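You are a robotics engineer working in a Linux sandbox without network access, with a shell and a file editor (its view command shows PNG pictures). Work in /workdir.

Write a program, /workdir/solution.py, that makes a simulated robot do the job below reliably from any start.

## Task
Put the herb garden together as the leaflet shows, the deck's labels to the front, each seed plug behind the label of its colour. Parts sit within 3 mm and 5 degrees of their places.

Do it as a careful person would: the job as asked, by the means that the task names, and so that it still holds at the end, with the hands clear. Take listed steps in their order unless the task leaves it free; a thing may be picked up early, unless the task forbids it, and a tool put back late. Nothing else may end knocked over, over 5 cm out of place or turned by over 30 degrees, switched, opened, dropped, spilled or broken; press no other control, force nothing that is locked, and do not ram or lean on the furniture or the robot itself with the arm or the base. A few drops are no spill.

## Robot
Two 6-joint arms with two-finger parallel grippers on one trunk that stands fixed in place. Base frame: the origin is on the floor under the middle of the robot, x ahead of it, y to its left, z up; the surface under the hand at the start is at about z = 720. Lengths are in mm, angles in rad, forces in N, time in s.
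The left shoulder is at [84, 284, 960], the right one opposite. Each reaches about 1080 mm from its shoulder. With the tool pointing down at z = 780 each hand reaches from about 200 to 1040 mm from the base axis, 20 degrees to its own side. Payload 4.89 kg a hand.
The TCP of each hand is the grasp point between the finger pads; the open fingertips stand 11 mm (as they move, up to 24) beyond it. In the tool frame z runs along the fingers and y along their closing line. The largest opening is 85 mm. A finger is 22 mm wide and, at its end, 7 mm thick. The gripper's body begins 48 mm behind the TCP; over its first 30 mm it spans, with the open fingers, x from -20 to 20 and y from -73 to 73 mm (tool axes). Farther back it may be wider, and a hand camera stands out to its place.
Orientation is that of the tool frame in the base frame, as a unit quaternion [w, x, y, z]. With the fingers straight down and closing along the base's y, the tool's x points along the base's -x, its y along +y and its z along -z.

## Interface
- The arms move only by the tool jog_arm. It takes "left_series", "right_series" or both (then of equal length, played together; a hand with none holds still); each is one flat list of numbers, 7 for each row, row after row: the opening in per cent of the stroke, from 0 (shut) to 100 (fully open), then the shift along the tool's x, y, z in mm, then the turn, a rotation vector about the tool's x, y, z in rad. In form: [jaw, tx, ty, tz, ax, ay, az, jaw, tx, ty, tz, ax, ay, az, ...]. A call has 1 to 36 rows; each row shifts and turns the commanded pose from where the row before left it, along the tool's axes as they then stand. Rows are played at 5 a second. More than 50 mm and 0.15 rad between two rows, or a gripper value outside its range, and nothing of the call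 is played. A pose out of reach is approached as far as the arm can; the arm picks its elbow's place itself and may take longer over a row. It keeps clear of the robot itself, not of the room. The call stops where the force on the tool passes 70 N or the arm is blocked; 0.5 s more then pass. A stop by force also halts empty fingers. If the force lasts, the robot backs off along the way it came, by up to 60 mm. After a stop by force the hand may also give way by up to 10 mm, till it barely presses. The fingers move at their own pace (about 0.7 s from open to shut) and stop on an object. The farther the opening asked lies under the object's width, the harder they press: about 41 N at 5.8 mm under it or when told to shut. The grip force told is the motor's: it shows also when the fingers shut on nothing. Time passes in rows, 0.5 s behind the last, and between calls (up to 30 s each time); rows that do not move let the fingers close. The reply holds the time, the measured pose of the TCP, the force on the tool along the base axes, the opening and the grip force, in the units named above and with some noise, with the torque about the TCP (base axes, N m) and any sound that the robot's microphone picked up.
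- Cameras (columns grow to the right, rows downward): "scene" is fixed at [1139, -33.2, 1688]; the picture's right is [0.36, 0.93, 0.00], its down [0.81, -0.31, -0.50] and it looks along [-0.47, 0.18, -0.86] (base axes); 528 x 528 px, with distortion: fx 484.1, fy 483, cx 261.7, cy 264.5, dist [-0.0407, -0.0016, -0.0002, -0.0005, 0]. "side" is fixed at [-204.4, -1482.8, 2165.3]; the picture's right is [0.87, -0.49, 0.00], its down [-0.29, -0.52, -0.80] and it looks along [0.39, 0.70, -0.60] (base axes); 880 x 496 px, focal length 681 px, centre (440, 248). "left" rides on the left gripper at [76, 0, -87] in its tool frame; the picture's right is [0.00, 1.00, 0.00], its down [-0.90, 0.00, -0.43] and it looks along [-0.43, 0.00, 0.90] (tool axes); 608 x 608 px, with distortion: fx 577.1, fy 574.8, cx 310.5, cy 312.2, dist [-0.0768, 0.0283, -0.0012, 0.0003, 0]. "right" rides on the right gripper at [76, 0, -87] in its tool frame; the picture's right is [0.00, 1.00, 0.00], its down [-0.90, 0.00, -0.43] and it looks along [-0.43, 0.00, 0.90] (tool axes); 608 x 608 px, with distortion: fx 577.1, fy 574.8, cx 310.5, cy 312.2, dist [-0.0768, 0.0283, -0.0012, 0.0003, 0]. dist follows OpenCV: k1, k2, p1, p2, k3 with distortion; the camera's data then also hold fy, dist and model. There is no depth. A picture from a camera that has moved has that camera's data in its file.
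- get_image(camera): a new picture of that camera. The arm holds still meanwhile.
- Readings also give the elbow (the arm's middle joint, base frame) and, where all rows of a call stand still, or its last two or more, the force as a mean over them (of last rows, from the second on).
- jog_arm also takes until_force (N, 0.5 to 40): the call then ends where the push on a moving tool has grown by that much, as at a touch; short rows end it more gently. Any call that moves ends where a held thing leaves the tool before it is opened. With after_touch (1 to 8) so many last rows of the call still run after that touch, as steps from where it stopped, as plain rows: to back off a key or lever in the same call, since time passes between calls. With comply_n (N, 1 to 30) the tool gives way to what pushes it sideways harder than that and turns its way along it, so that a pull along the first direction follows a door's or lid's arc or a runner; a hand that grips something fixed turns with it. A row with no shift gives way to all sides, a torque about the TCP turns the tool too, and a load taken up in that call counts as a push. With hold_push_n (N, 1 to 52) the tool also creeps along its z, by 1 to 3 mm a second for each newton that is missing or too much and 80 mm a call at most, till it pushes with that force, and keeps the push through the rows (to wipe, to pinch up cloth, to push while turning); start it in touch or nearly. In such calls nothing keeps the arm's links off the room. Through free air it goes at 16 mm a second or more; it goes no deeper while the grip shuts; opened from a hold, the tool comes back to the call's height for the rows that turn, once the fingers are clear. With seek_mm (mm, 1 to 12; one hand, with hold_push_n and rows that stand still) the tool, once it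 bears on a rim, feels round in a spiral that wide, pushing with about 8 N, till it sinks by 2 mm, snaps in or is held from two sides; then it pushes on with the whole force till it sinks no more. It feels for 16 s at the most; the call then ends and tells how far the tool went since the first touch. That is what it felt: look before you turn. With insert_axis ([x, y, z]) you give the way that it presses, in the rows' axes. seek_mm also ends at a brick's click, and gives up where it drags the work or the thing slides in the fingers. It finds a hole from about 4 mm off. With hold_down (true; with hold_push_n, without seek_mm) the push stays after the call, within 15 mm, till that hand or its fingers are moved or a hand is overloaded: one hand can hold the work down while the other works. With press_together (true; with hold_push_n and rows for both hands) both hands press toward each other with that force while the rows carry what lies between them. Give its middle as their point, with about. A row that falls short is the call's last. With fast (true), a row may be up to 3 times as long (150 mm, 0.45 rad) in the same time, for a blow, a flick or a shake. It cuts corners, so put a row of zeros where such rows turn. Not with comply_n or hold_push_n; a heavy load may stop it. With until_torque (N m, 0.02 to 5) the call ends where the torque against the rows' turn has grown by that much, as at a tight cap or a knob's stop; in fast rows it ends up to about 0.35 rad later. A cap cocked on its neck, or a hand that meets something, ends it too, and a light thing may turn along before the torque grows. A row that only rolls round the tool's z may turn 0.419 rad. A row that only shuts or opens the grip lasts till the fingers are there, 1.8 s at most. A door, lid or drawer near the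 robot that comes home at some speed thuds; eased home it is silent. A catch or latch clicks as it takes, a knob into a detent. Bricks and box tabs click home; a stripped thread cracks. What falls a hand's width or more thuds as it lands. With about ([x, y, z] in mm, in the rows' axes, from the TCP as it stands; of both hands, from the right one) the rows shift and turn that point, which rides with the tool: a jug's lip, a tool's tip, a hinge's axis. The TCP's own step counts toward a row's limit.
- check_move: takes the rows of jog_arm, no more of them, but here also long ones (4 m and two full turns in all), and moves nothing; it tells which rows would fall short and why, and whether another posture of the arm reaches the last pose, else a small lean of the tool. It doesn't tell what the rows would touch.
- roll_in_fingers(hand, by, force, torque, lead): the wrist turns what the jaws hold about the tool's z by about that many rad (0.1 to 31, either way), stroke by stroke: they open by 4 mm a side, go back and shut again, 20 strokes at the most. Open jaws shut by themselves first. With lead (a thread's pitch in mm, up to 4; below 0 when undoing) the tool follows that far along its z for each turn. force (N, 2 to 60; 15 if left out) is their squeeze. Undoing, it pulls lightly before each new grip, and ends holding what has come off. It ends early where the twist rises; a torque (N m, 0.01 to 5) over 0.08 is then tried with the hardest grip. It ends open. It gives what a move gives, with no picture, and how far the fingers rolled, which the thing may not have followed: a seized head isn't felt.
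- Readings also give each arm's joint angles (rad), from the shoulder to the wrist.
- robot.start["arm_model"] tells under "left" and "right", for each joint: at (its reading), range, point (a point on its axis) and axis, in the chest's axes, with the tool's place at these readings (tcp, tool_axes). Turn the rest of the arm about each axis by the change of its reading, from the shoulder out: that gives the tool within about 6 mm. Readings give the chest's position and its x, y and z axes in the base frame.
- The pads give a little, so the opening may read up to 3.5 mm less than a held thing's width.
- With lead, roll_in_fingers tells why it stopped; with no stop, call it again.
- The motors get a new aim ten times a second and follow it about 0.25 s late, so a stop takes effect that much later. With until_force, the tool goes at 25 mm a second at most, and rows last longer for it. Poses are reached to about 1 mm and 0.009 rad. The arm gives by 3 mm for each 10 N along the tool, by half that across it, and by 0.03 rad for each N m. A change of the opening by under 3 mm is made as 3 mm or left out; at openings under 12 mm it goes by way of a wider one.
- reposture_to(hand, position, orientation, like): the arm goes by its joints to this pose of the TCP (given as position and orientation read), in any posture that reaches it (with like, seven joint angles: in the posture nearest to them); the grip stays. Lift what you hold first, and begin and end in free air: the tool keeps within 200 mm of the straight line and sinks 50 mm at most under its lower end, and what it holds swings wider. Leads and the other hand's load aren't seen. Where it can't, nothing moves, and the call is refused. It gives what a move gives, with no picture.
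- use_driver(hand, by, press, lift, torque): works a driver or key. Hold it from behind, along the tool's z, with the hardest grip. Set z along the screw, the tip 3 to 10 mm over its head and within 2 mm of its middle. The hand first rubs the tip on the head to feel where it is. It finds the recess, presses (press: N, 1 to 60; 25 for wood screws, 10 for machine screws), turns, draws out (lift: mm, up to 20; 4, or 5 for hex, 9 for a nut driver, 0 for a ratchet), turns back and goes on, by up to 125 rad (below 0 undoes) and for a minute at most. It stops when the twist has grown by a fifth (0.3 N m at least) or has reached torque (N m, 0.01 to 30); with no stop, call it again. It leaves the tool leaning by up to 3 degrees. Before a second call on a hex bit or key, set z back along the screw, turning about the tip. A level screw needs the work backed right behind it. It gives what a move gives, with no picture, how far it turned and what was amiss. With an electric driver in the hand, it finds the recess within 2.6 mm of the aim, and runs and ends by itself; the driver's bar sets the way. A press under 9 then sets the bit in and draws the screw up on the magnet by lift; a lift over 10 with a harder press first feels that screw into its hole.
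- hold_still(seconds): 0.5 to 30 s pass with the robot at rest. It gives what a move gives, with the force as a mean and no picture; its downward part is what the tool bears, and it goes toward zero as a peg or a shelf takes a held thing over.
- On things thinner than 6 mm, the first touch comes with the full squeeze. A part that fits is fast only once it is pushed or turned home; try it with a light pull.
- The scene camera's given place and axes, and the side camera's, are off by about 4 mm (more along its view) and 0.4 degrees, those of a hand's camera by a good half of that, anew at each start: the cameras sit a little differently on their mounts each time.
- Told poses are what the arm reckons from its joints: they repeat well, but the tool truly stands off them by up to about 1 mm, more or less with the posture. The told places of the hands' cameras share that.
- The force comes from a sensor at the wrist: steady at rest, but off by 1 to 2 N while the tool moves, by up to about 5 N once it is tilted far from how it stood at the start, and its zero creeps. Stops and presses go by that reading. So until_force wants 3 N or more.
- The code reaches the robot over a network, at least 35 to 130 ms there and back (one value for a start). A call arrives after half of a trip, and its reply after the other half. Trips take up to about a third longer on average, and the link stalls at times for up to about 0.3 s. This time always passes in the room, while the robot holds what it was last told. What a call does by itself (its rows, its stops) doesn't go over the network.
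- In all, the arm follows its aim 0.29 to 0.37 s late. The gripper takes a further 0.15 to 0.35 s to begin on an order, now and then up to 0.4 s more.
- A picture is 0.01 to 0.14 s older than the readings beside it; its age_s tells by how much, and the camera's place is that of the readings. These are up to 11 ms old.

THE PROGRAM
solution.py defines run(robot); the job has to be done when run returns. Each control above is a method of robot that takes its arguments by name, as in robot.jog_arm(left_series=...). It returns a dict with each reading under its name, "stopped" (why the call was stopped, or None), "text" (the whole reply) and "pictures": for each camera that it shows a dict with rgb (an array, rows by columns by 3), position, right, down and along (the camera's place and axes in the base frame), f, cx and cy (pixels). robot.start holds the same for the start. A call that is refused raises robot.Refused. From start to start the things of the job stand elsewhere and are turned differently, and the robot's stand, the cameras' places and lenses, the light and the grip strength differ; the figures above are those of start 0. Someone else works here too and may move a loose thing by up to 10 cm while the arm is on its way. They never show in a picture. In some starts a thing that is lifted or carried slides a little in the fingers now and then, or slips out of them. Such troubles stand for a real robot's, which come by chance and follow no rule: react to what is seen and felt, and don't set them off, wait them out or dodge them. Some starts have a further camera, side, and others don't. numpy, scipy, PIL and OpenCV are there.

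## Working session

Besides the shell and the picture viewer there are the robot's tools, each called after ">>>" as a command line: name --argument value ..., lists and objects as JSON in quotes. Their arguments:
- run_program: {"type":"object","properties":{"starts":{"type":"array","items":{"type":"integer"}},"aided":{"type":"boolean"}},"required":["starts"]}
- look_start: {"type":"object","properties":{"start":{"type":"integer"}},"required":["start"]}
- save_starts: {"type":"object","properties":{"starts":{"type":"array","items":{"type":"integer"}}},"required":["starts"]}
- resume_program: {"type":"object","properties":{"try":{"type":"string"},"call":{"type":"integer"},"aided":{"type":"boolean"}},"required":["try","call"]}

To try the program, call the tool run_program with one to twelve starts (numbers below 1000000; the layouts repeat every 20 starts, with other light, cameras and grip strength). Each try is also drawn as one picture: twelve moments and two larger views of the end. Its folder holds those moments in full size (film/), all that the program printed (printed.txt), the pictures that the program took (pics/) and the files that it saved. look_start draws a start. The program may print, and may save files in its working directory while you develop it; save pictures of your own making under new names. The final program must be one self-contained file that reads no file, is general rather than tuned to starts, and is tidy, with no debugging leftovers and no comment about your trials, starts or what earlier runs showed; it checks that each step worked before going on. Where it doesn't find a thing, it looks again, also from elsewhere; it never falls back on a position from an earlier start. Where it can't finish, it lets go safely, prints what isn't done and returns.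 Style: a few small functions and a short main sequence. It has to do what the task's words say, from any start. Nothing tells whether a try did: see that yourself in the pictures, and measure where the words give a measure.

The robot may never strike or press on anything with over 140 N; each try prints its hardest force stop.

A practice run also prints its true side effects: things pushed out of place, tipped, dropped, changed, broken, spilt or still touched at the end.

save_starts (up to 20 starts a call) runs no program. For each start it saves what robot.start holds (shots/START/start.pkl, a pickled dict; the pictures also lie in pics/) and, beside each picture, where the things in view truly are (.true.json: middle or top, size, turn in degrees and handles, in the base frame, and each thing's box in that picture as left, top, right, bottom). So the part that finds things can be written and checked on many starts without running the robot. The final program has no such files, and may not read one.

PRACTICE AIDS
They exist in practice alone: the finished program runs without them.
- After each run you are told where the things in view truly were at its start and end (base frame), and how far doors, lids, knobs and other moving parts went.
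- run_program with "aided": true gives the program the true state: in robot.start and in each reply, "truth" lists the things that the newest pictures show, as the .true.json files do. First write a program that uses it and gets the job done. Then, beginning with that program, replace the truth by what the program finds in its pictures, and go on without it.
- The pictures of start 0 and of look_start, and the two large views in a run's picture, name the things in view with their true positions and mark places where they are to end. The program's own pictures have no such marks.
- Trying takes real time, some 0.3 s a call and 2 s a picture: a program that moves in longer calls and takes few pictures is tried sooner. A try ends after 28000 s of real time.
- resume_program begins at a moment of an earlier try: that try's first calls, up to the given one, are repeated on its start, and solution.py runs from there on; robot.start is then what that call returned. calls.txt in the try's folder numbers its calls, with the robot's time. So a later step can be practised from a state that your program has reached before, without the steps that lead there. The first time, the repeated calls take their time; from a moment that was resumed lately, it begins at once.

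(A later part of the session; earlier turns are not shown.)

```bash
cd /workdir && cat src/c_vision.py src/d_hand.py
```

```text
# ---------------------------------------------------------------- pictures

def hull_of(pixels):
    """Indices of the corners of the convex hull, clockwise as the picture is seen."""
    return cv2.convexHull(np.float32(pixels), returnPoints=False).ravel()


def sample(image, pixels):
    pixels = np.float32(pixels)
    return cv2.remap(image, np.atleast_2d(pixels[..., 0]), np.atleast_2d(pixels[..., 1]),
                     cv2.INTER_LINEAR).reshape(pixels.shape[:-1])


class View:
    """A picture of a hand camera, with the pose of that camera, which may put things off by slop pixels."""

    def __init__(self, picture):
        self.lens = [picture[key] for key in ("f", "cx", "cy")] + [picture.get("fy", picture["f"])]
        self.distortion = picture.get("dist", np.zeros(5))
        axes = np.array([picture[key] for key in ("right", "down", "along")]).T
        self.told = shift(*picture["position"])
        self.told[:3, :3] = Rotation.from_matrix(axes).as_matrix()
        self.pose, self.slop = self.told, 2
        self.rgb = cv2.GaussianBlur(np.float32(picture["rgb"]), (0, 0), 0.8)
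        self.clear = np.ones(self.rgb.shape[:2], np.float32)
        self.channels = {}

    def flat(self, points):
        """Where points lie in the plane one unit before the lens."""
        local = apply(inverse(self.pose), points)
        return local[..., :2] / np.maximum(local[..., 2:], 5)

    def project(self, points):
        x, y = np.moveaxis(self.flat(points), -1, 0)
        fx, cx, cy, fy = self.lens
        k1, k2, p1, p2, k3 = self.distortion
        r = np.minimum(x * x + y * y, 1)
        gain = 1 + r * (k1 + r * (k2 + r * k3)) + np.clip(2 * p1 * y + 2 * p2 * x, -0.1, 0.1)
        return np.stack([(x * gain + p2 * r) * fx + cx - 0.5, (y * gain + p1 * r) * fy + cy - 0.5], -1)

    def channel(self, name):
        """How far each pixel has this look: about 1 higher on the thing than on the table."""
        if name not in self.channels:
            red, green, blue = np.moveaxis(np.log(self.rgb + 8), -1, 0)
            a, b = red - green - WOOD[0], green - blue - WOOD[1]
            if name in HUES:
                hue = (a + 1j * b) / complex(*HUES[name])
                image = np.clip(hue.real, 0, 1.2) * np.clip(2.5 - 6 * abs(np.angle(hue)), 0, 1)
            else:
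                ka, kb, klight = LOOKS[name]
                image = ka * a + kb * b + klight * np.log(self.rgb.mean(-1) / self.rgb.mean() + 0.4)
            self.channels[name] = np.float32(image)
        return self.channels[name]

    def outline(self, points, gap=3):
        """Points along the outline of a convex piece, and the outward normals in the picture."""
        corners = points[hull_of(self.flat(points) * 1000)]
        corners = np.vstack([corners, corners[:1]])
        way = np.r_[0, np.cumsum(norm(np.diff(corners, axis=0), axis=1))]
        pixel = norm(corners - place_of(self.pose), axis=1).min() / self.lens[0]
        count = int(np.clip(way[-1] / pixel / gap, 16, 240))
        at = (np.arange(count) + 0.5) * way[-1] / count
        here, behind, ahead = (np.stack([np.interp(at + d, way, c) for c in corners.T], 1) for d in (0, -0.2, 0.2))
        normals = (self.project(ahead) - self.project(behind)) @ [[0, -1], [1, 0]]
        return here, normals / (norm(normals, axis=1, keepdims=True) + 1e-9)

    def silhouette(self, pieces, grow=0):
        """The pixels that these convex pieces cover."""
        mask = np.zeros(self.clear.shape, np.uint8)
        for points in pieces:
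            polygon = np.int32(np.clip(self.project(self.outline(points, 8)[0]), -9000, 9000).round())
            cv2.fillPoly(mask, [polygon], 1)
        disc = cv2.getStructuringElement(cv2.MORPH_ELLIPSE, (2 * abs(grow) + 1,) * 2)
        return np.float32(cv2.dilate(mask, disc) if grow > 0 else cv2.erode(mask, disc))

    def hide(self, pieces, grow=5):
        self.clear = self.clear * (1 - self.silhouette(pieces, grow))


Edges = namedtuple("Edges", "points pixels normals strength piece")


def find_edges(view, shape, pose, reach):
    """Follow the outlines of a shape and take the best edge within reach of each point."""
    placed = [apply(pose, piece.points) for piece in shape]
    offsets = np.arange(-reach - 3, reach + 4)
    found = []
    for index, piece in enumerate(shape):
        if piece.look is None:
            continue
        points, normals = view.outline(placed[index])
        pixels = view.project(points)
        lines = pixels[:, None] + offsets[:, None] * normals[:, None]
        clear = sample(view.clear, lines) > 0.99
        keep = clear[:, reach:reach + 7].all(1)
        for other in piece.behind if keep.any() else ():
            probes = lines[:, [reach + 5] if shape[other].look == piece.look else [reach, reach + 5]]
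            keep &= sample(view.silhouette([placed[other]]), probes).max(1) < 0.5
        along = normals[:, None] @ [[0, 1], [-1, 0]]
        profile = sum(sample(view.channel(piece.look), lines + d * along) for d in (-1, 0, 1)) / 3
        step = (profile[:, :-4] + profile[:, 1:-3] - profile[:, 3:-1] - profile[:, 4:]) / 1.5
        step = abs(step) if piece.look == "shiny" else step
        before, here, after = step[:, :-2], step[:, 1:-1], step[:, 2:]
        peaks = (here >= before) & (here > after) & clear[:, :-6] & clear[:, 6:]
        merit = peaks * np.clip(here, 0, 0.6) * (1 - 0.5 * abs(offsets[3:-3]) / reach)
        best = np.arange(len(points)), merit.argmax(1)
        bend = np.maximum(2 * here[best] - before[best] - after[best], 1e-6)
        offset = offsets[3:-3][best[1]] + np.clip((after[best] - before[best]) / bend / 2, -0.5, 0.5)
        columns = (apply(inverse(pose), points), pixels + offset[:, None] * normals, normals,
                   np.clip((here * peaks)[best] / 0.15 - 1, 0, 1), np.full(len(points), index))
        found.append([column[keep] for column in columns])
    return Edges(*map(np.concatenate, zip(*found)))


def misfit(view, edges, pose):
    """By how many pixels the outline of a shape at this pose misses each edge."""
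    return ((view.project(apply(pose, edges.points)) - edges.pixels) * edges.normals).sum(1)


def solve(errors, weights, spread, scale, start):
    """Robust least squares over the unknowns whose spread is not zero."""
    spread, unknown = np.array(spread, float), np.array(start, float)
    free = np.flatnonzero(spread)
    for _ in range(4):
        error = errors(unknown)
        slope = np.array([errors(unknown + 0.01 * unit) - error for unit in np.eye(len(spread))[free]]) / 0.01
        weighted = slope * weights / (1 + (error / scale) ** 2) ** 2 / 4
        prior = spread[free] ** -2.0
        unknown[free] -= np.linalg.solve(weighted @ slope.T + np.diag(prior), weighted @ error + prior * unknown[free])
    return unknown


Fit = namedtuple("Fit", "pose score count")


def fit(views, shape, pose, spread, reach, frame=None):
    """Move a shape until its outlines lie on the pictures' edges.

    spread tells how far it may shift along and turn about the axes of frame.
    The score is the share of the visible outline that an edge bears out.
    """
    frame = shift(*place_of(pose)) if frame is None else frame
    local = inverse(frame) @ pose
    step, slop = np.zeros(6), views[0].slop

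    def errors(step):
        moved = frame @ nudge(step) @ local
        return np.concatenate([misfit(view, edge, moved) for view, edge in zip(views, edges)])

    for span in (reach, reach, max(reach // 2, slop + 1), slop + 1):
        edges = [find_edges(view, shape, frame @ nudge(step) @ local, span) for view in views]
        strength = np.concatenate([edge.strength for edge in edges] + [[]])
        if strength.sum() < 8:
            return Fit(pose, 0.0, len(strength))
        step = solve(errors, strength, spread, 0.6 * span, step)
    piece = np.concatenate([edge.piece for edge in edges])
    score = np.average(strength * (abs(errors(step)) < slop), weights=1 / (np.bincount(piece)[piece] + 20))
    return Fit(frame @ nudge(step) @ local, score, len(strength))


def slopes(views, look, grid):
    """The edges of a look on a level grid, as complex numbers of size 1 at most, and where it is seen."""
    total, weight = np.zeros(grid.shape[:2], complex), np.zeros(grid.shape[:2])
    for view in views:
        pixels = view.project(grid)
        seen = cv2.erode(np.uint8(sample(view.clear, pixels) > 0.99), np.ones((5, 5)))
        image = cv2.blur(sample(cv2.blur(view.channel(look), (3, 3)), pixels), (3, 3))
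        slope = (cv2.Sobel(image, -1, 0, 1) + 1j * cv2.Sobel(image, -1, 1, 0)) / 2
        total += seen * slope / np.maximum(abs(slope), 0.45)
        weight += seen
    return np.complex64(total / np.maximum(weight, 1)), np.float32(weight > 0)


def level_grid(area, cell, height):
    x, y = np.meshgrid(*(np.arange(a, b, np.copysign(cell, b - a)) for a, b in area), indexing="ij")
    return np.stack([x, y, np.full(x.shape, height)], -1)


def footprint(points, gap):
    """Points round a convex piece as seen from above, as complex numbers."""
    corners = points[hull_of(points[:, :2]), :2] @ [1, 1j]
    corners = np.r_[corners, corners[0]]
    way = np.r_[0, np.cumsum(abs(np.diff(corners)))]
    return np.interp(np.linspace(0, way[-1], int(way[-1] / gap) + 4, endpoint=False), way, corners)


def guesses(views, kind, rest, area, count):
    """Likely poses of things that rest in an area, found by sliding their outline from above over the pictures."""
    shape = kind.marks if upright(rest) else kind.shape
    pieces = [(piece.look, apply(rest, piece.points)) for piece in shape if piece.look]
    radius = max(norm(points[:, :2], axis=1).max() for _, points in pieces)
    cell = max(2.5, radius / 40)
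    grid = level_grid(area, cell, 0)
    size = [fft.next_fast_len(length + 42) for length in grid.shape[:2]]
    layers = []
    for look, points in pieces:
        maps = slopes(views, look, grid + (0, 0, (points[:, 2].max() + points[:, 2].mean()) / 2))
        layers.append((footprint(points, cell / 2), *(fft.fft2(layer, size) for layer in maps)))
    best, best_yaw = -1.0, 0.0
    for yaw in np.arange(0, 360 if lying(rest) else kind.period or 1, min(800 / radius, 30)):
        sums, length = 0, 0
        for ring, slope, seen in layers:
            ring = ring * np.exp(1j * np.radians(yaw)) / cell
            inward, cells = np.zeros(size, np.complex64), tuple(np.int32(np.round([ring.real, ring.imag])))
            np.add.at(inward, cells, 1j * (np.roll(ring, -1) - np.roll(ring, 1)))
            along = fft.fft2(abs(inward)).conj()
            sums = sums + np.array([slope * fft.fft2(inward).conj(), slope * along, seen * along])
            length += abs(inward).sum()
        match, one_sided, shown = fft.ifft2(sums)[:, :grid.shape[0], :grid.shape[1]]
        merit = (match.real - 0.7 * abs(one_sided)) / (shown.real + 0.6 * length)
        best, best_yaw = np.maximum(best, merit), np.where(merit > best, yaw, best_yaw)
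    peaks = np.argwhere((best == cv2.dilate(best, np.ones((11, 11)))) & (best > 0.15))
    return [shift(*grid[i, j]) @ turn(z=best_yaw[i, j] + spin) @ rest
            for i, j in sorted(peaks, key=lambda peak: -best[tuple(peak)])[:count]
            for spin in range(0, 360, 90 if lying(rest) else 360)]


def detect(views, kind, area, count=1):
    """The poses of up to so many things of a kind in an area. Where too few stand, fallen ones are sought."""
    fits = []
    for rest in kind.rests:
        fits += [fit(views, kind.shape, guess, kind.play(rest), 24 if kind.period or lying(rest) else 12)
                 for guess in guesses(views, kind, rest, area, 2 * count + 5)]
        best = []
        for found in sorted(fits, key=lambda found: -found.score - 0.1 * upright(found.pose)):
            apart = all(norm(kind.middle(found.pose) - kind.middle(other.pose)) > 24 for other in best)
            if found.score > 0.55 and found.count > 15 + 1.1 * kind.size and apart:
                best.append(found)
        if sum(found.score > 0.87 for found in best) >= count:
            break
    log("detect", kind.name, np.array([f.score for f in best])[:count + 2], np.array([f.pose[2, 2] for f in best])[:count + 2])
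    return [found.pose for found in best[:count]]


def border(views, look, area, height, axis):
    """Where the wood of the table first gives way to a look, going through an area along an axis."""
    slope, seen = slopes(views, look, level_grid(area, 3, height))
    share = (slope.real, slope.imag)[axis].sum(1 - axis) / (seen.sum(1 - axis) + 20)
    steps = np.r_[(share[:-1] > 0.25) & (share[:-1] > share[1:]), True]
    return np.linspace(*area[axis], len(steps))[steps.argmax()]


# ---------------------------------------------------------------- the hands

def pointing(yaw=0.0, pitch=0.0, roll=0.0):
    """The tool pointing down with its camera toward the robot, then swung left, ahead and about the upright."""
    return turn(z=yaw) @ turn(y=-pitch) @ turn(x=roll) @ turn(y=180)


def camera_over(point, distance, yaw=0.0, pitch=0.0):
    """The tool pose that has this point in the middle of the picture."""
    return shift(*point) @ pointing(yaw, pitch) @ shift(0.43 * distance - 76, 0, 87 - 0.9 * distance)


def gap(pose, boxes, points):
    """The least distance from boxes, given in the frame of a pose, to points."""
    local = apply(inverse(pose), points[norm(points[:, :2] - pose[:2, 3], axis=1) < 320])
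    return min(norm(np.maximum(np.maximum(corners.min(0) - local, local - corners.max(0)), 0), axis=1).min(initial=99)
               for corners in boxes)


class Trouble(Exception):
    """A step did not go as it should."""


class Hand:
    """One arm with its gripper and camera."""

    def __init__(self, robot, side):
        self.robot, self.side = robot, side
        self.sign = 1 if side == "left" else -1
        self.shoulder = np.array([60, 420 * self.sign, 960])
        self.rest = shift(300, 450 * self.sign, 1150) @ pointing()
        self.mount = np.eye(4)
        self.load, self.hold, self.source = None, None, None
        self.read(robot.start)
        self.jaw = self.width

    def read(self, reply):
        w, x, y, z = reply[self.side + "_orientation"]
        self.pose = shift(*reply[self.side + "_position"])
        self.pose[:3, :3] = Rotation.from_quat([x, y, z, w]).as_matrix()
        self.width = reply[self.side + "_width"]
        self.force = np.array(reply[self.side + "_wrist_force"])
        self.torque = np.array(reply[self.side + "_torque"])
        if self.load:
            self.load.pose = self.pose @ self.hold

    def bearing(self, pose):
        """The direction of the upright plane in which the arm lies at a tool pose."""
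        x, y, _ = apply(pose, WRIST) - self.shoulder
        return np.degrees(np.arctan2(y, x) + self.sign * np.arcsin(134 / max(np.hypot(x, y), 134)))

    def joint(self, pose):
        """The frame of the wrist's first joint at a tool pose: x along the arm's plane, y outward."""
        frame = turn(z=self.bearing(pose)) * (1, self.sign, 1, 1)
        outward = frame[:3, 1]
        ahead = np.cross(pose[:3, 2], self.sign * outward)
        return shift(*apply(pose, WRIST) - 100 * ahead / norm(ahead) + 134 * outward) @ frame

    def angles(self, pose):
        """Yaw, pitch and roll of a tool pose, the yaw counted so that the wrist never winds up."""
        yaw, pitch, roll = Rotation.from_matrix((pose @ turn(y=180))[:3, :3]).as_euler("ZYX", degrees=True)
        return np.array([self.bearing(pose) + wrap(yaw - self.bearing(pose)), -pitch, roll])

    def slack(self, pose, wall):
        """By how many mm the arm stays within its reach, off the wall on the left, the trunk and the resting arm."""
        joint, wrist = self.joint(pose), apply(pose, WRIST)
        span = norm(place_of(joint) - self.shoulder)
        winding = abs(self.angles(pose)[0] - self.bearing(pose))
        apart = min(norm(wrist[:2] - self.rest[:2, 3] * (1, -1)) - 260, wrist[0] - 225)
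        return min(805 - span, span - 190, wall + 45 - apply(joint, (0, 48, 0))[1], 2 * (170 - winding), apart)

    def room(self, pose, boxes, points):
        """How far these boxes on the tool, the hand and the wrist stay from points."""
        return min(gap(pose, boxes + HAND_BOXES, points), gap(self.joint(pose), ARM_BOXES, points))

    def way(self, start, goal, step):
        """Poses from start to goal, close enough together for one row each."""
        a, b = (np.r_[place_of(pose), self.angles(pose)] for pose in (start, goal))
        count = int(max(norm(b[:3] - a[:3]) / step, abs(b[3:] - a[3:]).sum() / 8)) + 1
        return [shift(*at[:3]) @ pointing(*at[3:]) for at in np.linspace(a, b, count + 1)[1:]]

    def move(self, *goals, step=45, still=2, **options):
        """Go through these poses from where the tool is. Tells why it stopped short, if it did."""
        poses = [self.pose]
        for goal in goals:
            poses += self.way(poses[-1], goal, step)
        poses += poses[-1:] * still
        steps = [inverse(a) @ b for a, b in zip(poses, poses[1:])]
        rows = np.array([[min(self.jaw / 0.85, 100), *place_of(s), *cv2.Rodrigues(s[:3, :3])[0].ravel()]
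                         for s in steps]).round(5)
        for first in range(0, len(rows), 36):
            reply = self.robot.jog_arm(**{self.side + "_series": rows[first:first + 36].ravel().tolist()}, **options)
            self.read(reply)
            if reply["stopped"]:
                return reply["stopped"]
        return None

    def go(self, *goals, **options):
        """The same where nothing should be in the way."""
        stopped = self.move(*goals, **options)
        if stopped or norm(place_of(self.pose - goals[-1])) > 8:
            raise Trouble(f"the {self.side} hand did not get to its goal ({stopped or 'it fell short'})")

    def sink(self, goal, heights):
        """Come down toward a pose in stages, each of which corrects the one before."""
        for height in heights:
            self.go(raised(goal, height), until_force=8)

    def holds(self):
        return bool(self.load) and abs(self.width - self.load.kind.width) < (3 if upright(self.source) else 8)

    def release(self):
        """Open the fingers a little and draw the hand up."""
        self.load = None
        self.set_jaw(min(self.width + 9, 85))
        self.move(raised(self.pose, 80), step=30)

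    def set_jaw(self, width):
        self.jaw = width
        self.move(still=3)

    def look(self):
        view = View(self.robot.get_image(camera=self.side)["pictures"][self.side])
        view.pose = view.told @ self.mount
        view.hide([apply(self.pose, points) for points in finger_boxes(self.width, 1.5)], 4)
        return view
```

```bash
cd /workdir && cat src/e_bench.py
```

```text
# ---------------------------------------------------------------- the table and what is on it

class Thing:
    """A part and where it is. Once it is fitted, home is its pose on the tank."""

    def __init__(self, kind, pose, home=None):
        self.kind, self.pose, self.home = kind, pose, home

    def pieces(self):
        return [apply(self.pose, piece.points) for piece in self.kind.shape]

    def surface(self):
        """Points on the walls of upright prisms round its pieces."""
        return np.vstack([np.c_[ring.real, ring.imag, np.full(len(ring), z)]
                          for points in self.pieces() for ring in [footprint(points, 5)]
                          for z in np.arange(points[:, 2].max(), points[:, 2].min() - 1, -12)])


class Bench:
    """Both hands and all that is known of the table."""

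    def __init__(self, robot):
        self.hands = self.left, self.right = Hand(robot, "left"), Hand(robot, "right")
        self.tank = Thing(TANK, np.eye(4), home=np.eye(4))
        self.things = [self.tank]
        self.ready = False
        self.asides = cycle([(0, 0, 0), (30, -40, 0), (-40, -20, -20), (50, 10, -40), (0, -70, 20)])
        self.back, self.edge, self.wall = 1100, -750, 900

    def loose(self, kind):
        return [thing for thing in self.things if thing.kind is kind and thing.home is None]

    def set_tank(self, pose):
        for thing in self.things:
            if thing.home is not None:
                thing.pose = pose @ thing.home

    def obstacles(self, *but):
        leaflets = box([self.back + 30], np.arange(-700, 800, 10), np.arange(TABLE + 50, TABLE + 290, 20))
        return np.vstack([leaflets] + [thing.surface() for thing in self.things if thing not in but])

    def travel(self, hand, goal, exact=True):
        """Go to a pose, over whatever stands on the way, with the other arm drawn back."""
        for other in self.hands:
            if other is not hand and goal is not hand.rest and norm(place_of(other.pose - other.rest)) > 30:
                self.travel(other, other.rest)
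        boxes = finger_boxes(hand.width) + finger_boxes(max(hand.jaw, hand.width))
        boxes += [apply(hand.hold, hand.load.kind.points)] if hand.load else []
        points = self.obstacles(hand.load)
        while not exact and hand.room(goal, boxes, points) < 20:
            goal = raised(goal, 10)
        for level in np.arange(min(hand.pose[2, 3], goal[2, 3]), TABLE + 520, 20):
            ends = [raised(pose, max(level - pose[2, 3], 0)) for pose in (hand.pose, goal)]
            if all(hand.room(pose, boxes, points) > 25 for pose in hand.way(*ends, 20)):
                break
        hand.go(*ends, goal)

    def look_from(self, hand, pose):
        """Take a picture from a pose, or from as far above it as there is room."""
        self.travel(hand, pose, exact=False)
        return hand.look()

    def overview(self):
        """Pictures of the whole table, by hand, from other places each time."""
        views, aside = {}, shift(*next(self.asides))
        for hand, outer, roll, inner in ((self.right, -330, 0, -20), (self.left, 340, 14, 150)):
            hand.jaw = 85
            stations = ((450, outer, -25, roll), (560, outer, -5, roll), (560, inner, -5, 0), (450, inner, -25, 0))
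            cameras = [aside @ shift(x, y, 1275) @ pointing(0, pitch, lean) for x, y, pitch, lean in stations]
            views[hand] = [self.look_from(hand, camera @ shift(-76, 0, 87)) for camera in cameras]
        return views

    def find_all(self, views, kind, count, area):
        """Note the things of a kind that are on the table, and blank them out of the pictures."""
        return self.note(views, kind, detect(views, kind, area, count) if count else [])

    def note(self, views, kind, poses):
        found = [Thing(kind, pose) for pose in poses]
        for view, thing in product(views, found):
            view.hide(thing.pieces(), 3)
        self.things += found
        return found

    def find_tank(self, views):
        poses = detect(views, TANK, ((200, 1100), (-700, 900)))
        if not poses:
            raise Trouble("the tank is not to be seen")
        self.set_tank(poses[0] @ turn(z=180 * (poses[0][:3, 0] @ self.tank.pose[:3, 0] < 0)))

    def take_stock(self, views, kinds, slop):
        """Find the tank, the table's borders and one loose thing for each of these kinds."""
        views = [copy(view) for view in views]
        for view in views:
            view.slop = slop
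        self.find_tank(views)
        self.things = [thing for thing in self.things if thing.home is not None]
        for view, thing in product(views, self.things):
            view.hide(thing.pieces(), 3)
        x, y, _ = place_of(self.tank.pose)
        self.back = border(views, "grey", ((x + 100, 1100), (y - 300, y + 300)), TABLE, 0)
        for kind in (DECK, LAMP):
            self.find_all(views, kind, kinds.count(kind), ((200, self.back + 20), (-700, 900)))
        self.wall = border(views, "grey", ((330, x + 50), (450, 900)), TABLE + 37, 1)
        self.edge = border(views, "warm", ((350, 650), (-300, -750)), TABLE, 1)
        area = (200, self.back + 20), (self.edge, self.wall)
        for stand in self.find_all(views, STAND, 1, area):
            fits = [fit(views, POST.shape, stand.pose @ shift(x, 0, 4.5), (3, 3, 0, 0, 0, 0), 6) for x in (-30, 30)]
            log("posts", np.array([(post.score, post.count) for post in fits]).ravel())
            self.note(views, POST, [found.pose for found in fits if found.score > 0.4])
        for kind in (POT, *PLUGS.values(), POST, DOME):
            self.find_all(views, kind, max(kinds.count(kind) - len(self.loose(kind)), 0), area)
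        log("borders", self.back, self.wall, self.edge)

    def calibrate(self, hand, views):
        """Find how the camera truly sits on a hand, from the tank's post holes seen from many sides."""
        rounds = [[camera_over(apply(self.tank.pose, (x, 0, 70)), distance, yaw)
                   for yaw, distance in ((-60, 280), (-60, 160), (0, 160), (60, 160), (60, 280))] for x in SOCKETS]
        points, fingers = self.obstacles(), finger_boxes(85)
        stations = max(rounds, key=lambda poses: sum(min(hand.slack(pose, self.wall), 40) * 3
                                                     + min(hand.room(pose, fingers, points), 40) for pose in poses))
        views = views + [self.look_from(hand, pose) for pose in stations if hand.slack(pose, self.wall) > 0]
        edges = [find_edges(view, HOLES, fit([view], HOLES, self.tank.pose, (10, 10, 3, 0, 0, 2), 24).pose, 3)
                 for view in views]
        strength = np.concatenate([edge.strength for edge in edges])

        def errors(unknown):
            for view in views:
                view.pose = view.told @ nudge(unknown[:6])
            return np.concatenate([misfit(view, edge, self.tank.pose @ nudge(unknown[6:]))
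                                   for view, edge in zip(views, edges)])

        unknown = np.zeros(12)
        for scale in (20, 3, 1):
            unknown = solve(errors, strength, (3, 3, 3, 0.5, 0.5, 0.5, 9, 9, 0, 0, 0, 5), scale, unknown)
        log("calibrate", hand.side, unknown, np.mean(strength * (abs(errors(unknown)) < 2)), len(views))
        if np.mean(strength * (abs(errors(unknown)) < 2)) < 0.6:
            raise Trouble("the tank is not where it was seen")
        hand.mount = nudge(unknown[:6])
        self.tank.pose = self.tank.pose @ nudge(unknown[6:])

    def find_front(self):
        """The tank's front is the side with the gauge."""
        pose = self.tank.pose @ turn(z=180 * (yaw_of(self.tank.pose) > 0))
        gauge = apply(pose, GAUGE[0].points.mean(0))
        views = [self.look_from(self.right, camera_over(gauge, 280, 0, pitch)) for pitch in (0, 20)]
        score = max(fit([view], GAUGE, pose, (2, 2, 0, 0, 0, 0), 6).score for view in views)
        log("front", score)
        self.set_tank(pose @ turn(z=180 * (score < 0.4)))

    def survey(self, kinds):
        """Look the table over for these kinds. The first time, also true up the cameras and find the tank's front."""
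        views = self.overview()
        if not self.ready:
            self.take_stock(views[self.left] + views[self.right], [DECK, LAMP], slop=8)
            for hand in self.hands:
                self.calibrate(hand, views[hand])
            self.find_front()
            self.ready = True
        self.take_stock(views[self.left] + views[self.right], kinds, slop=3)
```

```bash
cd /workdir && cat src/f_work.py
```

```text
# ---------------------------------------------------------------- picking

Plan = namedtuple("Plan", "merit pose")


def best_pose(bench, hand, options, opening, points):
    """Of tool poses, each with its cost, the one that leaves hand and arm the most room on the way down."""
    fingers, best = finger_boxes(opening), Plan(-np.inf, None)
    for cost, pose in sorted(options, key=lambda option: option[0]):
        if -cost < best.merit:
            break
        room = min(hand.slack(raised(pose, up), bench.wall) for up in (0, 90))
        room = min(room, *(hand.room(raised(pose, up), fingers, points) for up in (0, 45, 90))) if room > 0 else 0
        if room > 1:
            best = max(best, Plan(-cost - max(12 - room, 0) ** 2 / 8, pose), key=lambda plan: plan.merit)
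    return best


def grasp_at(point, width, yaw, pitch, roll=0):
    """The tool pose that has the fingertips, so far apart, on both sides of a point."""
    return shift(*point) @ pointing(yaw, pitch, roll) @ shift(-pitch / 7, 0, -tip(width))


def standing_grasps(bench, hand, kind, pose, seat):
    """Grasps from above. Those are cheapest in which the hand also reaches the seat."""
    yaws = wrap(yaw_of(pose) + np.array([0, 180])) if kind.period else np.arange(-150, 151, 15)
    for pitch in (0, 15, -15, 30, -30):
        there = grasp_at(apply(bench.tank.pose @ seat, kind.grip), kind.width, -50 * hand.sign, pitch)
        cost = abs(pitch) / 4 + 7 * (hand.slack(raised(there, 90), bench.wall) < 15)
        for yaw in yaws:
            yield cost + abs(yaw + 5 * hand.sign) / 60, grasp_at(apply(pose, kind.grip), kind.width, yaw, pitch)


def fallen_grasps(kind, pose):
    """Leaning grasps from which a quarter turn of the hand raises the part's top, and dearer ones to carry it by."""
    top = np.maximum(apply(pose, kind.grip), (-np.inf, -np.inf, TABLE + 0.8 * kind.size))
    leans = [(5, top, 180, 40, 0), (5, top, 0, -50, 0)]
    for side, pitch, roll in product((0, 180), (0, 25, -25), (0, 14, -14, 28, -28) if lying(pose) else [0]):
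        leans.append((17 + abs(pitch) / 25 + roll ** 2 / 100, kind.middle(pose), side, pitch, roll))
    headings = [np.degrees(np.arctan2(pose[1, 2], pose[0, 2]))] if lying(pose) else range(0, 360, 30)
    fingers = np.vstack(finger_boxes(2 * kind.size + 14))
    for heading, (cost, point, side, pitch, roll) in product(headings, leans):
        yaw = wrap(heading + side)
        grasp = grasp_at(point, kind.width, yaw, pitch, roll)
        spare = (apply(grasp, fingers)[:, 2].min() - TABLE - 0.5) / -grasp[2, 2]
        if spare > 1:
            yield cost + abs(yaw) / 60, grasp @ shift(z=min(spare, 0.6 * kind.size))


def opening_for(thing):
    return 14 + (thing.kind.width if upright(thing.pose) else 2 * thing.kind.size)


def plan_grasp(bench, hand, thing, seat, slide=np.eye(4)):
    kind, pose = thing.kind, slide @ thing.pose
    options = standing_grasps(bench, hand, kind, pose, seat) if upright(pose) else fallen_grasps(kind, pose)
    return best_pose(bench, hand, options, opening_for(thing), bench.obstacles(thing))


def choose(bench, kind, seat):
    """The hand and the thing of a kind that go best together."""
    def merit(pair):
        hand, thing = pair
        across = max(-hand.sign * (thing.pose[1, 3] + bench.tank.pose[1, 3]), 0)
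        way = norm(place_of(hand.pose - thing.pose))
        return max(plan_grasp(bench, hand, thing, seat).merit, -99) - across / 200 - way / 500

    if not bench.loose(kind):
        raise Trouble(f"no {kind.name} is to be seen")
    return max(product(bench.hands, bench.loose(kind)), key=merit)


def see(bench, view, thing, rests=()):
    """The pose of a loose thing in a close picture. It may turn out to rest in one of these other ways."""
    def settle(pose):
        return fit([view], kind.marks if upright(pose) or kind is DOME else kind.shape, pose, kind.play(pose), 16)

    kind = thing.kind
    found, spot = settle(thing.pose), shift(*kind.middle(thing.pose)[:2])
    others = [settle(spot @ turn(z=yaw) @ rest) for rest in rests if found.score < 0.85
              for yaw in range(0, 360, 20 if lying(rest) else 360)]
    log("see", kind.name, place_of(found.pose - thing.pose), found.score, *(x for o in sorted(others, key=lambda o: -o.score)[:1] for x in ("other", o.score, o.pose[:3, 2] @ thing.pose[:3, 2])), off_truth(kind, found.pose))
    found = max([found, *others], key=lambda other: other.score + 0.12 * (other is found))
    if found.score < 0.4:
        bench.things.remove(thing)
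        raise Trouble(f"the {kind.name} is no longer where it was")
    return found.pose


def make_room(bench, hand, thing, seat):
    """Slide the deck or the lamp, with the fingertips on it, to where the hand can take it."""
    kind, others = thing.kind, bench.obstacles(thing)
    for length, angle in product((20, 35, 50, 70), (180, 225, 135, 270, 90, 315, 45, 0)):
        slide = length * turn(z=angle)[:3, 0]
        free = all(gap(shift(*slide * share) @ thing.pose, [kind.points], others) > 8 for share in (0.5, 1))
        if free and plan_grasp(bench, hand, thing, seat, shift(*slide)).merit > -3:
            break
    else:
        return
    spots = [(0, 0, 20)] if kind is LAMP else [(0, -33, 5), (0, 21, 5)]
    options = [(abs(pitch) / 4 + abs(yaw) / 60, grasp_at(apply(thing.pose, spot), 85, yaw, pitch))
               for spot, pitch, yaw in product(spots, (0, 15, -15), wrap(yaw_of(thing.pose) + np.array([90, -90])))]
    touch = best_pose(bench, hand, options, 85, others).pose
    log("make room", kind.name, slide, touch)
    if touch is None:
        return
    hand.jaw = 85
    see(bench, bench.look_from(hand, touch @ shift(z=-250)), thing)
    hand.go(raised(touch, 35))
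    hand.sink(touch, [6])
    thing.pose = see(bench, hand.look(), thing)
    hand.move(raised(touch, -4), step=2, until_force=4)
    hand.move(still=3, hold_push_n=10)
    hand.move(shift(*slide) @ hand.pose, step=5, still=0, hold_push_n=10)
    hand.go(raised(hand.pose, 50))
    thing.pose = shift(*slide) @ thing.pose


def check_hold(hand):
    """See that the part is still in the fingers and how it sits there now. Gives the picture of what lies behind."""
    kind = hand.load.kind
    if not hand.holds():
        raise Trouble(f"the {kind.name} has slipped out of the hand")
    view = hand.look()
    spread = np.r_[0.3, 1, 5, np.array([0.3, 3, 0.3]) * kind.long]
    fits = [fit([view], kind.marks, raised(hand.load.pose, -drop), spread, 16, hand.pose @ shift(z=15))
            for drop in (0, 7, 14, 21)]
    seen = max(fits, key=lambda found: found.score + 0.15 * (found is fits[0]))
    log("hold", inverse(hand.pose) @ seen.pose @ inverse(hand.hold), seen.score, hand.width, off_truth(kind, seen.pose))
    if seen.score > 0.7:
        hand.load.pose, hand.hold = seen.pose, inverse(hand.pose) @ seen.pose
    view.hide(hand.load.pieces(), 8)
    return view


def take(hand, thing, grasp):
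    """Close the fingers that have come down round a thing, and lift it."""
    hand.set_jaw(max(thing.kind.width - 10, 0))
    hand.load, hand.source = thing, thing.pose
    hand.hold = inverse(shift(*place_of(hand.pose - grasp)) @ grasp) @ thing.pose
    if not hand.holds():
        raise Trouble(f"the fingers have missed the {thing.kind.name}")
    hand.go(raised(hand.pose, 60), step=20)
    check_hold(hand)


def pick(bench, kind, seat):
    """Take up a thing of a kind. Tells the hand that holds it."""
    def planned():
        pose = plan_grasp(bench, hand, thing, seat).pose
        if pose is None:
            raise Trouble(f"there is no room to take the {kind.name}")
        return pose

    hand, thing = choose(bench, kind, seat)
    if kind.period and plan_grasp(bench, hand, thing, seat).merit < -5:
        make_room(bench, hand, thing, seat)
    hand.jaw = opening_for(thing)
    if upright(thing.pose):
        station = planned() @ shift(z=-90 - kind.size * bool(kind.period))
    else:
        station = camera_over(kind.middle(thing.pose), 180 + kind.height, hand.angles(planned())[0])
    thing.pose = see(bench, bench.look_from(hand, station), thing, kind.rests)
    hand.jaw, grasp = opening_for(thing), planned()
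    log("PICK", kind.name, hand.side, place_of(thing.pose), thing.pose[:3, 2], plan_grasp(bench, hand, thing, seat).merit, hand.angles(grasp))
    bench.travel(hand, raised(grasp, 40))
    hand.sink(grasp, (15, 0))
    see(bench, hand.look(), thing)
    take(hand, thing, grasp)
    return hand


def set_down(bench, hand, pose):
    """Lower the part in the hand to a pose on the table, and let go once it bears."""
    goal = pose @ inverse(hand.hold)
    bench.travel(hand, raised(goal, 45))
    hand.sink(goal, [35])
    hand.move(raised(goal, -5), step=3, until_force=5)
    hand.load.pose = pose
    hand.release()


def set_aside(bench, hand):
    """Set the part down where there is room for either hand. A fallen one gets a quarter turn toward upright."""
    kind, points = hand.load.kind, bench.obstacles(hand.load)
    _, pitch, _ = hand.angles(hand.pose)
    if abs(pitch) > 35:
        pitch -= np.sign(pitch) * np.degrees(np.arccos(max(hand.load.pose[2, 2], 0)))
    options = []
    for yaw in range(-135, 136, 45):
        rest = kind.on_table(pointing(yaw, pitch) @ hand.hold)
        for x, y in level_grid(((max(bench.back - 500, 340), bench.back - 60), (bench.edge + 90, 470)), 35, 0)[..., :2].reshape(-1, 2):
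            free = min(gap(shift(x, y) @ rest, [kind.points], points), 70)
            cost = (70 - free) ** 3 / 5000 + np.hypot(x - 520, y) / 100 + abs(yaw) / 60
            options += [(cost, shift(x, y) @ rest)] * int(free > 15)

    def easy(hand, grasps):
        return best_pose(bench, hand, grasps, kind.width + 20, points).merit > -8

    for _, pose in sorted(options, key=lambda option: option[0]):
        if easy(hand, [(5, pose @ inverse(hand.hold))]):
            if upright(pose) or any(easy(other, fallen_grasps(kind, pose)) for other in bench.hands):
                log("ASIDE", kind.name, place_of(pose), hand.angles(pose @ inverse(hand.hold)), pose[:3, 2], gap(pose, [kind.points], points))
                return set_down(bench, hand, pose)
    raise Trouble(f"there is no room to set the {kind.name} down")


# ---------------------------------------------------------------- fitting

def plan_seat(bench, hand, seat):
    """The best tool pose for the part in its seat, of all that the part's shape allows."""
    kind = hand.load.kind
    poses = [bench.tank.pose @ seat @ turn(z=spin) @ inverse(hand.hold) for spin in range(0, 360, kind.period or 10)]
    options = [(abs(hand.angles(pose)[0] + 5 * hand.sign) / 30, pose) for pose in poses]
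    under = [thing for thing in bench.things if thing.home is not None and norm((thing.home - seat)[:2, 3]) < 1]
    return best_pose(bench, hand, options, kind.width + 9, bench.obstacles(hand.load, *under)).pose


def measure_tank(bench, views, marks, seat):
    found = fit(views, marks, bench.tank.pose, (5, 5, 0, 0, 0, 1), 24, bench.tank.pose @ seat)
    log("aim", inverse(bench.tank.pose) @ found.pose, found.score, found.count, off_truth(TANK, found.pose))
    if found.score > 0.5:
        bench.set_tank(found.pose)
    return found.score > 0.5


def aim(bench, hand, seat):
    """Measure the tank anew, by the marks next to a seat and with the hand that brings the part."""
    kind = hand.load.kind
    marks = {DECK: HOLES, POST: HOLES, LAMP: POST_TOPS}.get(kind, FITTED_LABELS)
    stations = [(-125, -75, 100), (125, -75, 100)] if kind.period else [(30 * (kind is POST), 0, kind.depth + 35)]
    views = []
    for station in stations:
        bench.travel(hand, bench.tank.pose @ shift(*station) @ seat @ inverse(hand.hold), exact=False)
        views.append(check_hold(hand))
    if not measure_tank(bench, views, marks, seat):
        raise Trouble("the tank is no longer where it was")


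def lead_deck(bench, hand):
    """Dip a back corner of the deck into the tank, bring it into the tank's corner, and level the deck."""
    def pose(aside, back, height, roll, pitch):
        corner = shift(144 + aside, 45.5 + back, height) @ turn(x=-roll, y=pitch)
        return bench.tank.pose @ corner @ shift(-144, -45.5) @ inverse(hand.hold)

    hand.go(pose(-3, -3, 100, 7, 2))
    hand.sink(pose(-3, -3, 66, 7, 2), (18, 9))
    for step in ((-3, -3, 66, 7, 2), (0.3, 1, 66, 7, 2), (0.3, 1, 65.5, 7, 0), (0.3, 1.5, 64.5, 0, 0)):
        hand.go(pose(*step), step=1.5, until_force=15)
        log("lead", step, inverse(pose(*step)) @ hand.pose, hand.force, hand.torque)


def insert(bench, hand, seat):
    """Lower the part until it bears on its seat, feeling round where it catches on the rim."""
    kind, goal = hand.load.kind, bench.tank.pose @ seat @ inverse(hand.hold)
    if kind is DECK:
        lead_deck(bench, hand)
    else:
        hand.go(raised(goal, kind.depth + 35))
        hand.sink(goal, (kind.depth + 12, kind.depth + 4))
    bears = hand.move(raised(goal, -7), step=2.5, until_force=5)
    log("insert", bool(bears), place_of(hand.pose - goal), hand.width)
    if hand.pose[2, 3] > goal[2, 3] + 2.2 and kind is not DECK and hand.holds():
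        stopped = hand.move(still=3, hold_push_n=8, seek_mm=3, insert_axis=(-hand.pose[2, :3]).tolist())
        log("SEEK", place_of(hand.pose - goal), bool(stopped))
    if not bears or hand.pose[2, 3] > goal[2, 3] + (3 if kind is LAMP else 5.5) or not hand.holds():
        raise Trouble(f"the {kind.name} has not found its seat")


def feel_top(hand, thing):
    """By how much a round part stands proud of its seat, felt with the fingertips on its top."""
    hand.jaw, (yaw, pitch, _) = thing.kind.width - 16, hand.angles(hand.pose)
    touch = grasp_at(apply(thing.pose, (0, 0, thing.kind.height + abs(pitch) / 8)), hand.jaw, yaw, pitch)
    hand.go(raised(touch, 20), step=20)
    hand.move(raised(touch, -8), step=3, until_force=4)
    proud = hand.pose[2, 3] - touch[2, 3]
    hand.go(raised(touch, 50))
    return proud


def sits(bench, hand, thing, seat):
    """Whether a part that has been let go is in its seat. Deck and lamp are looked at, the others are felt."""
    kind, thing.pose = thing.kind, bench.tank.pose @ seat
    if not kind.period:
        proud = feel_top(hand, thing)
        log("after", proud)
        thing.pose = raised(thing.pose, max(proud, 0))
        return -4 < proud < 3
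    view = bench.look_from(hand, camera_over(place_of(thing.pose), 400))
    measure_tank(bench, [view], HOLES, seat)
    found = fit([view], kind.marks, bench.tank.pose @ seat, (2, 2, 2, 1, 1, 0.5), 8)
    error = inverse(bench.tank.pose @ seat) @ found.pose
    log("after", error, found.score, off_truth(kind, thing.pose))
    thing.pose = found.pose
    return found.score > 0.5 and norm(place_of(error)) < 3 and error[2, 2] > np.cos(np.radians(3))


def place(bench, hand, seat):
    """Fit the part in the hand, let go, and take it up for another go if it does not sit."""
    thing, kind = hand.load, hand.load.kind
    for _ in range(3):
        aim(bench, hand, seat)
        insert(bench, hand, seat)
        yaw, pitch, _ = hand.angles(hand.pose)
        hand.release()
        if sits(bench, hand, thing, seat):
            thing.home, thing.pose = seat, bench.tank.pose @ seat
            log(snap(kind.name))
            return
        log("AFTERBAD")
        hand.jaw, grasp = kind.width + 10, grasp_at(apply(thing.pose, kind.grip), kind.width, yaw, pitch)
        bench.travel(hand, raised(grasp, 40))
        hand.sink(grasp, (15, 0))
        take(hand, thing, grasp)
    raise Trouble(f"the {kind.name} does not stay in its seat")


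def assemble(bench, kind, seat):
    """Bring one part from the table to its seat, by way of a free spot where it takes a new grip or the other hand."""
    for _ in range(5):
        hand = pick(bench, kind, seat)
        tool = plan_seat(bench, hand, seat) if upright(hand.source) else None
        if tool is not None:
            return place(bench, hand, inverse(bench.tank.pose) @ tool @ hand.hold)
        set_aside(bench, hand)
    raise Trouble(f"there is no room to fit the {kind.name}")


def let_go(bench):
    """Put what a hand still holds back where it came from, and forget the place of what it has lost."""
    for hand in bench.hands:
        with suppress(Trouble):
            if hand.holds():
                set_down(bench, hand, hand.source)
        if hand.holds():
            hand.move(raised(hand.pose, TABLE - hand.pose[2, 3]), step=4, until_force=5)
        if hand.load or hand.pose[2, 3] < TABLE + 300:
            bench.things = [thing for thing in bench.things if thing is not hand.load]
            hand.release()


def run(robot):
    bench, todo, failures = Bench(robot), list(LEAFLET), 0
    log(resume(bench, todo))
    while todo and failures < 5:
        kinds = [kind for kind, _ in todo]
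        try:
            if failures > 1 or not bench.ready or len(bench.loose(kinds[0])) < kinds.count(kinds[0]):
                bench.survey(kinds)
                log(snap("survey"))
            assemble(bench, *todo[0])
            todo, failures = todo[1:], 0
        except (Trouble, robot.Refused) as trouble:
            log("TROUBLE", trouble)
            print(f"Trouble: {trouble}")
            failures += 1
            let_go(bench)
    for hand in bench.hands:
        with suppress(Trouble):
            bench.travel(hand, hand.rest)
    print("Not fitted: " + ", ".join(kind.name for kind, _ in todo) if todo else "The herb garden is put together.")
```

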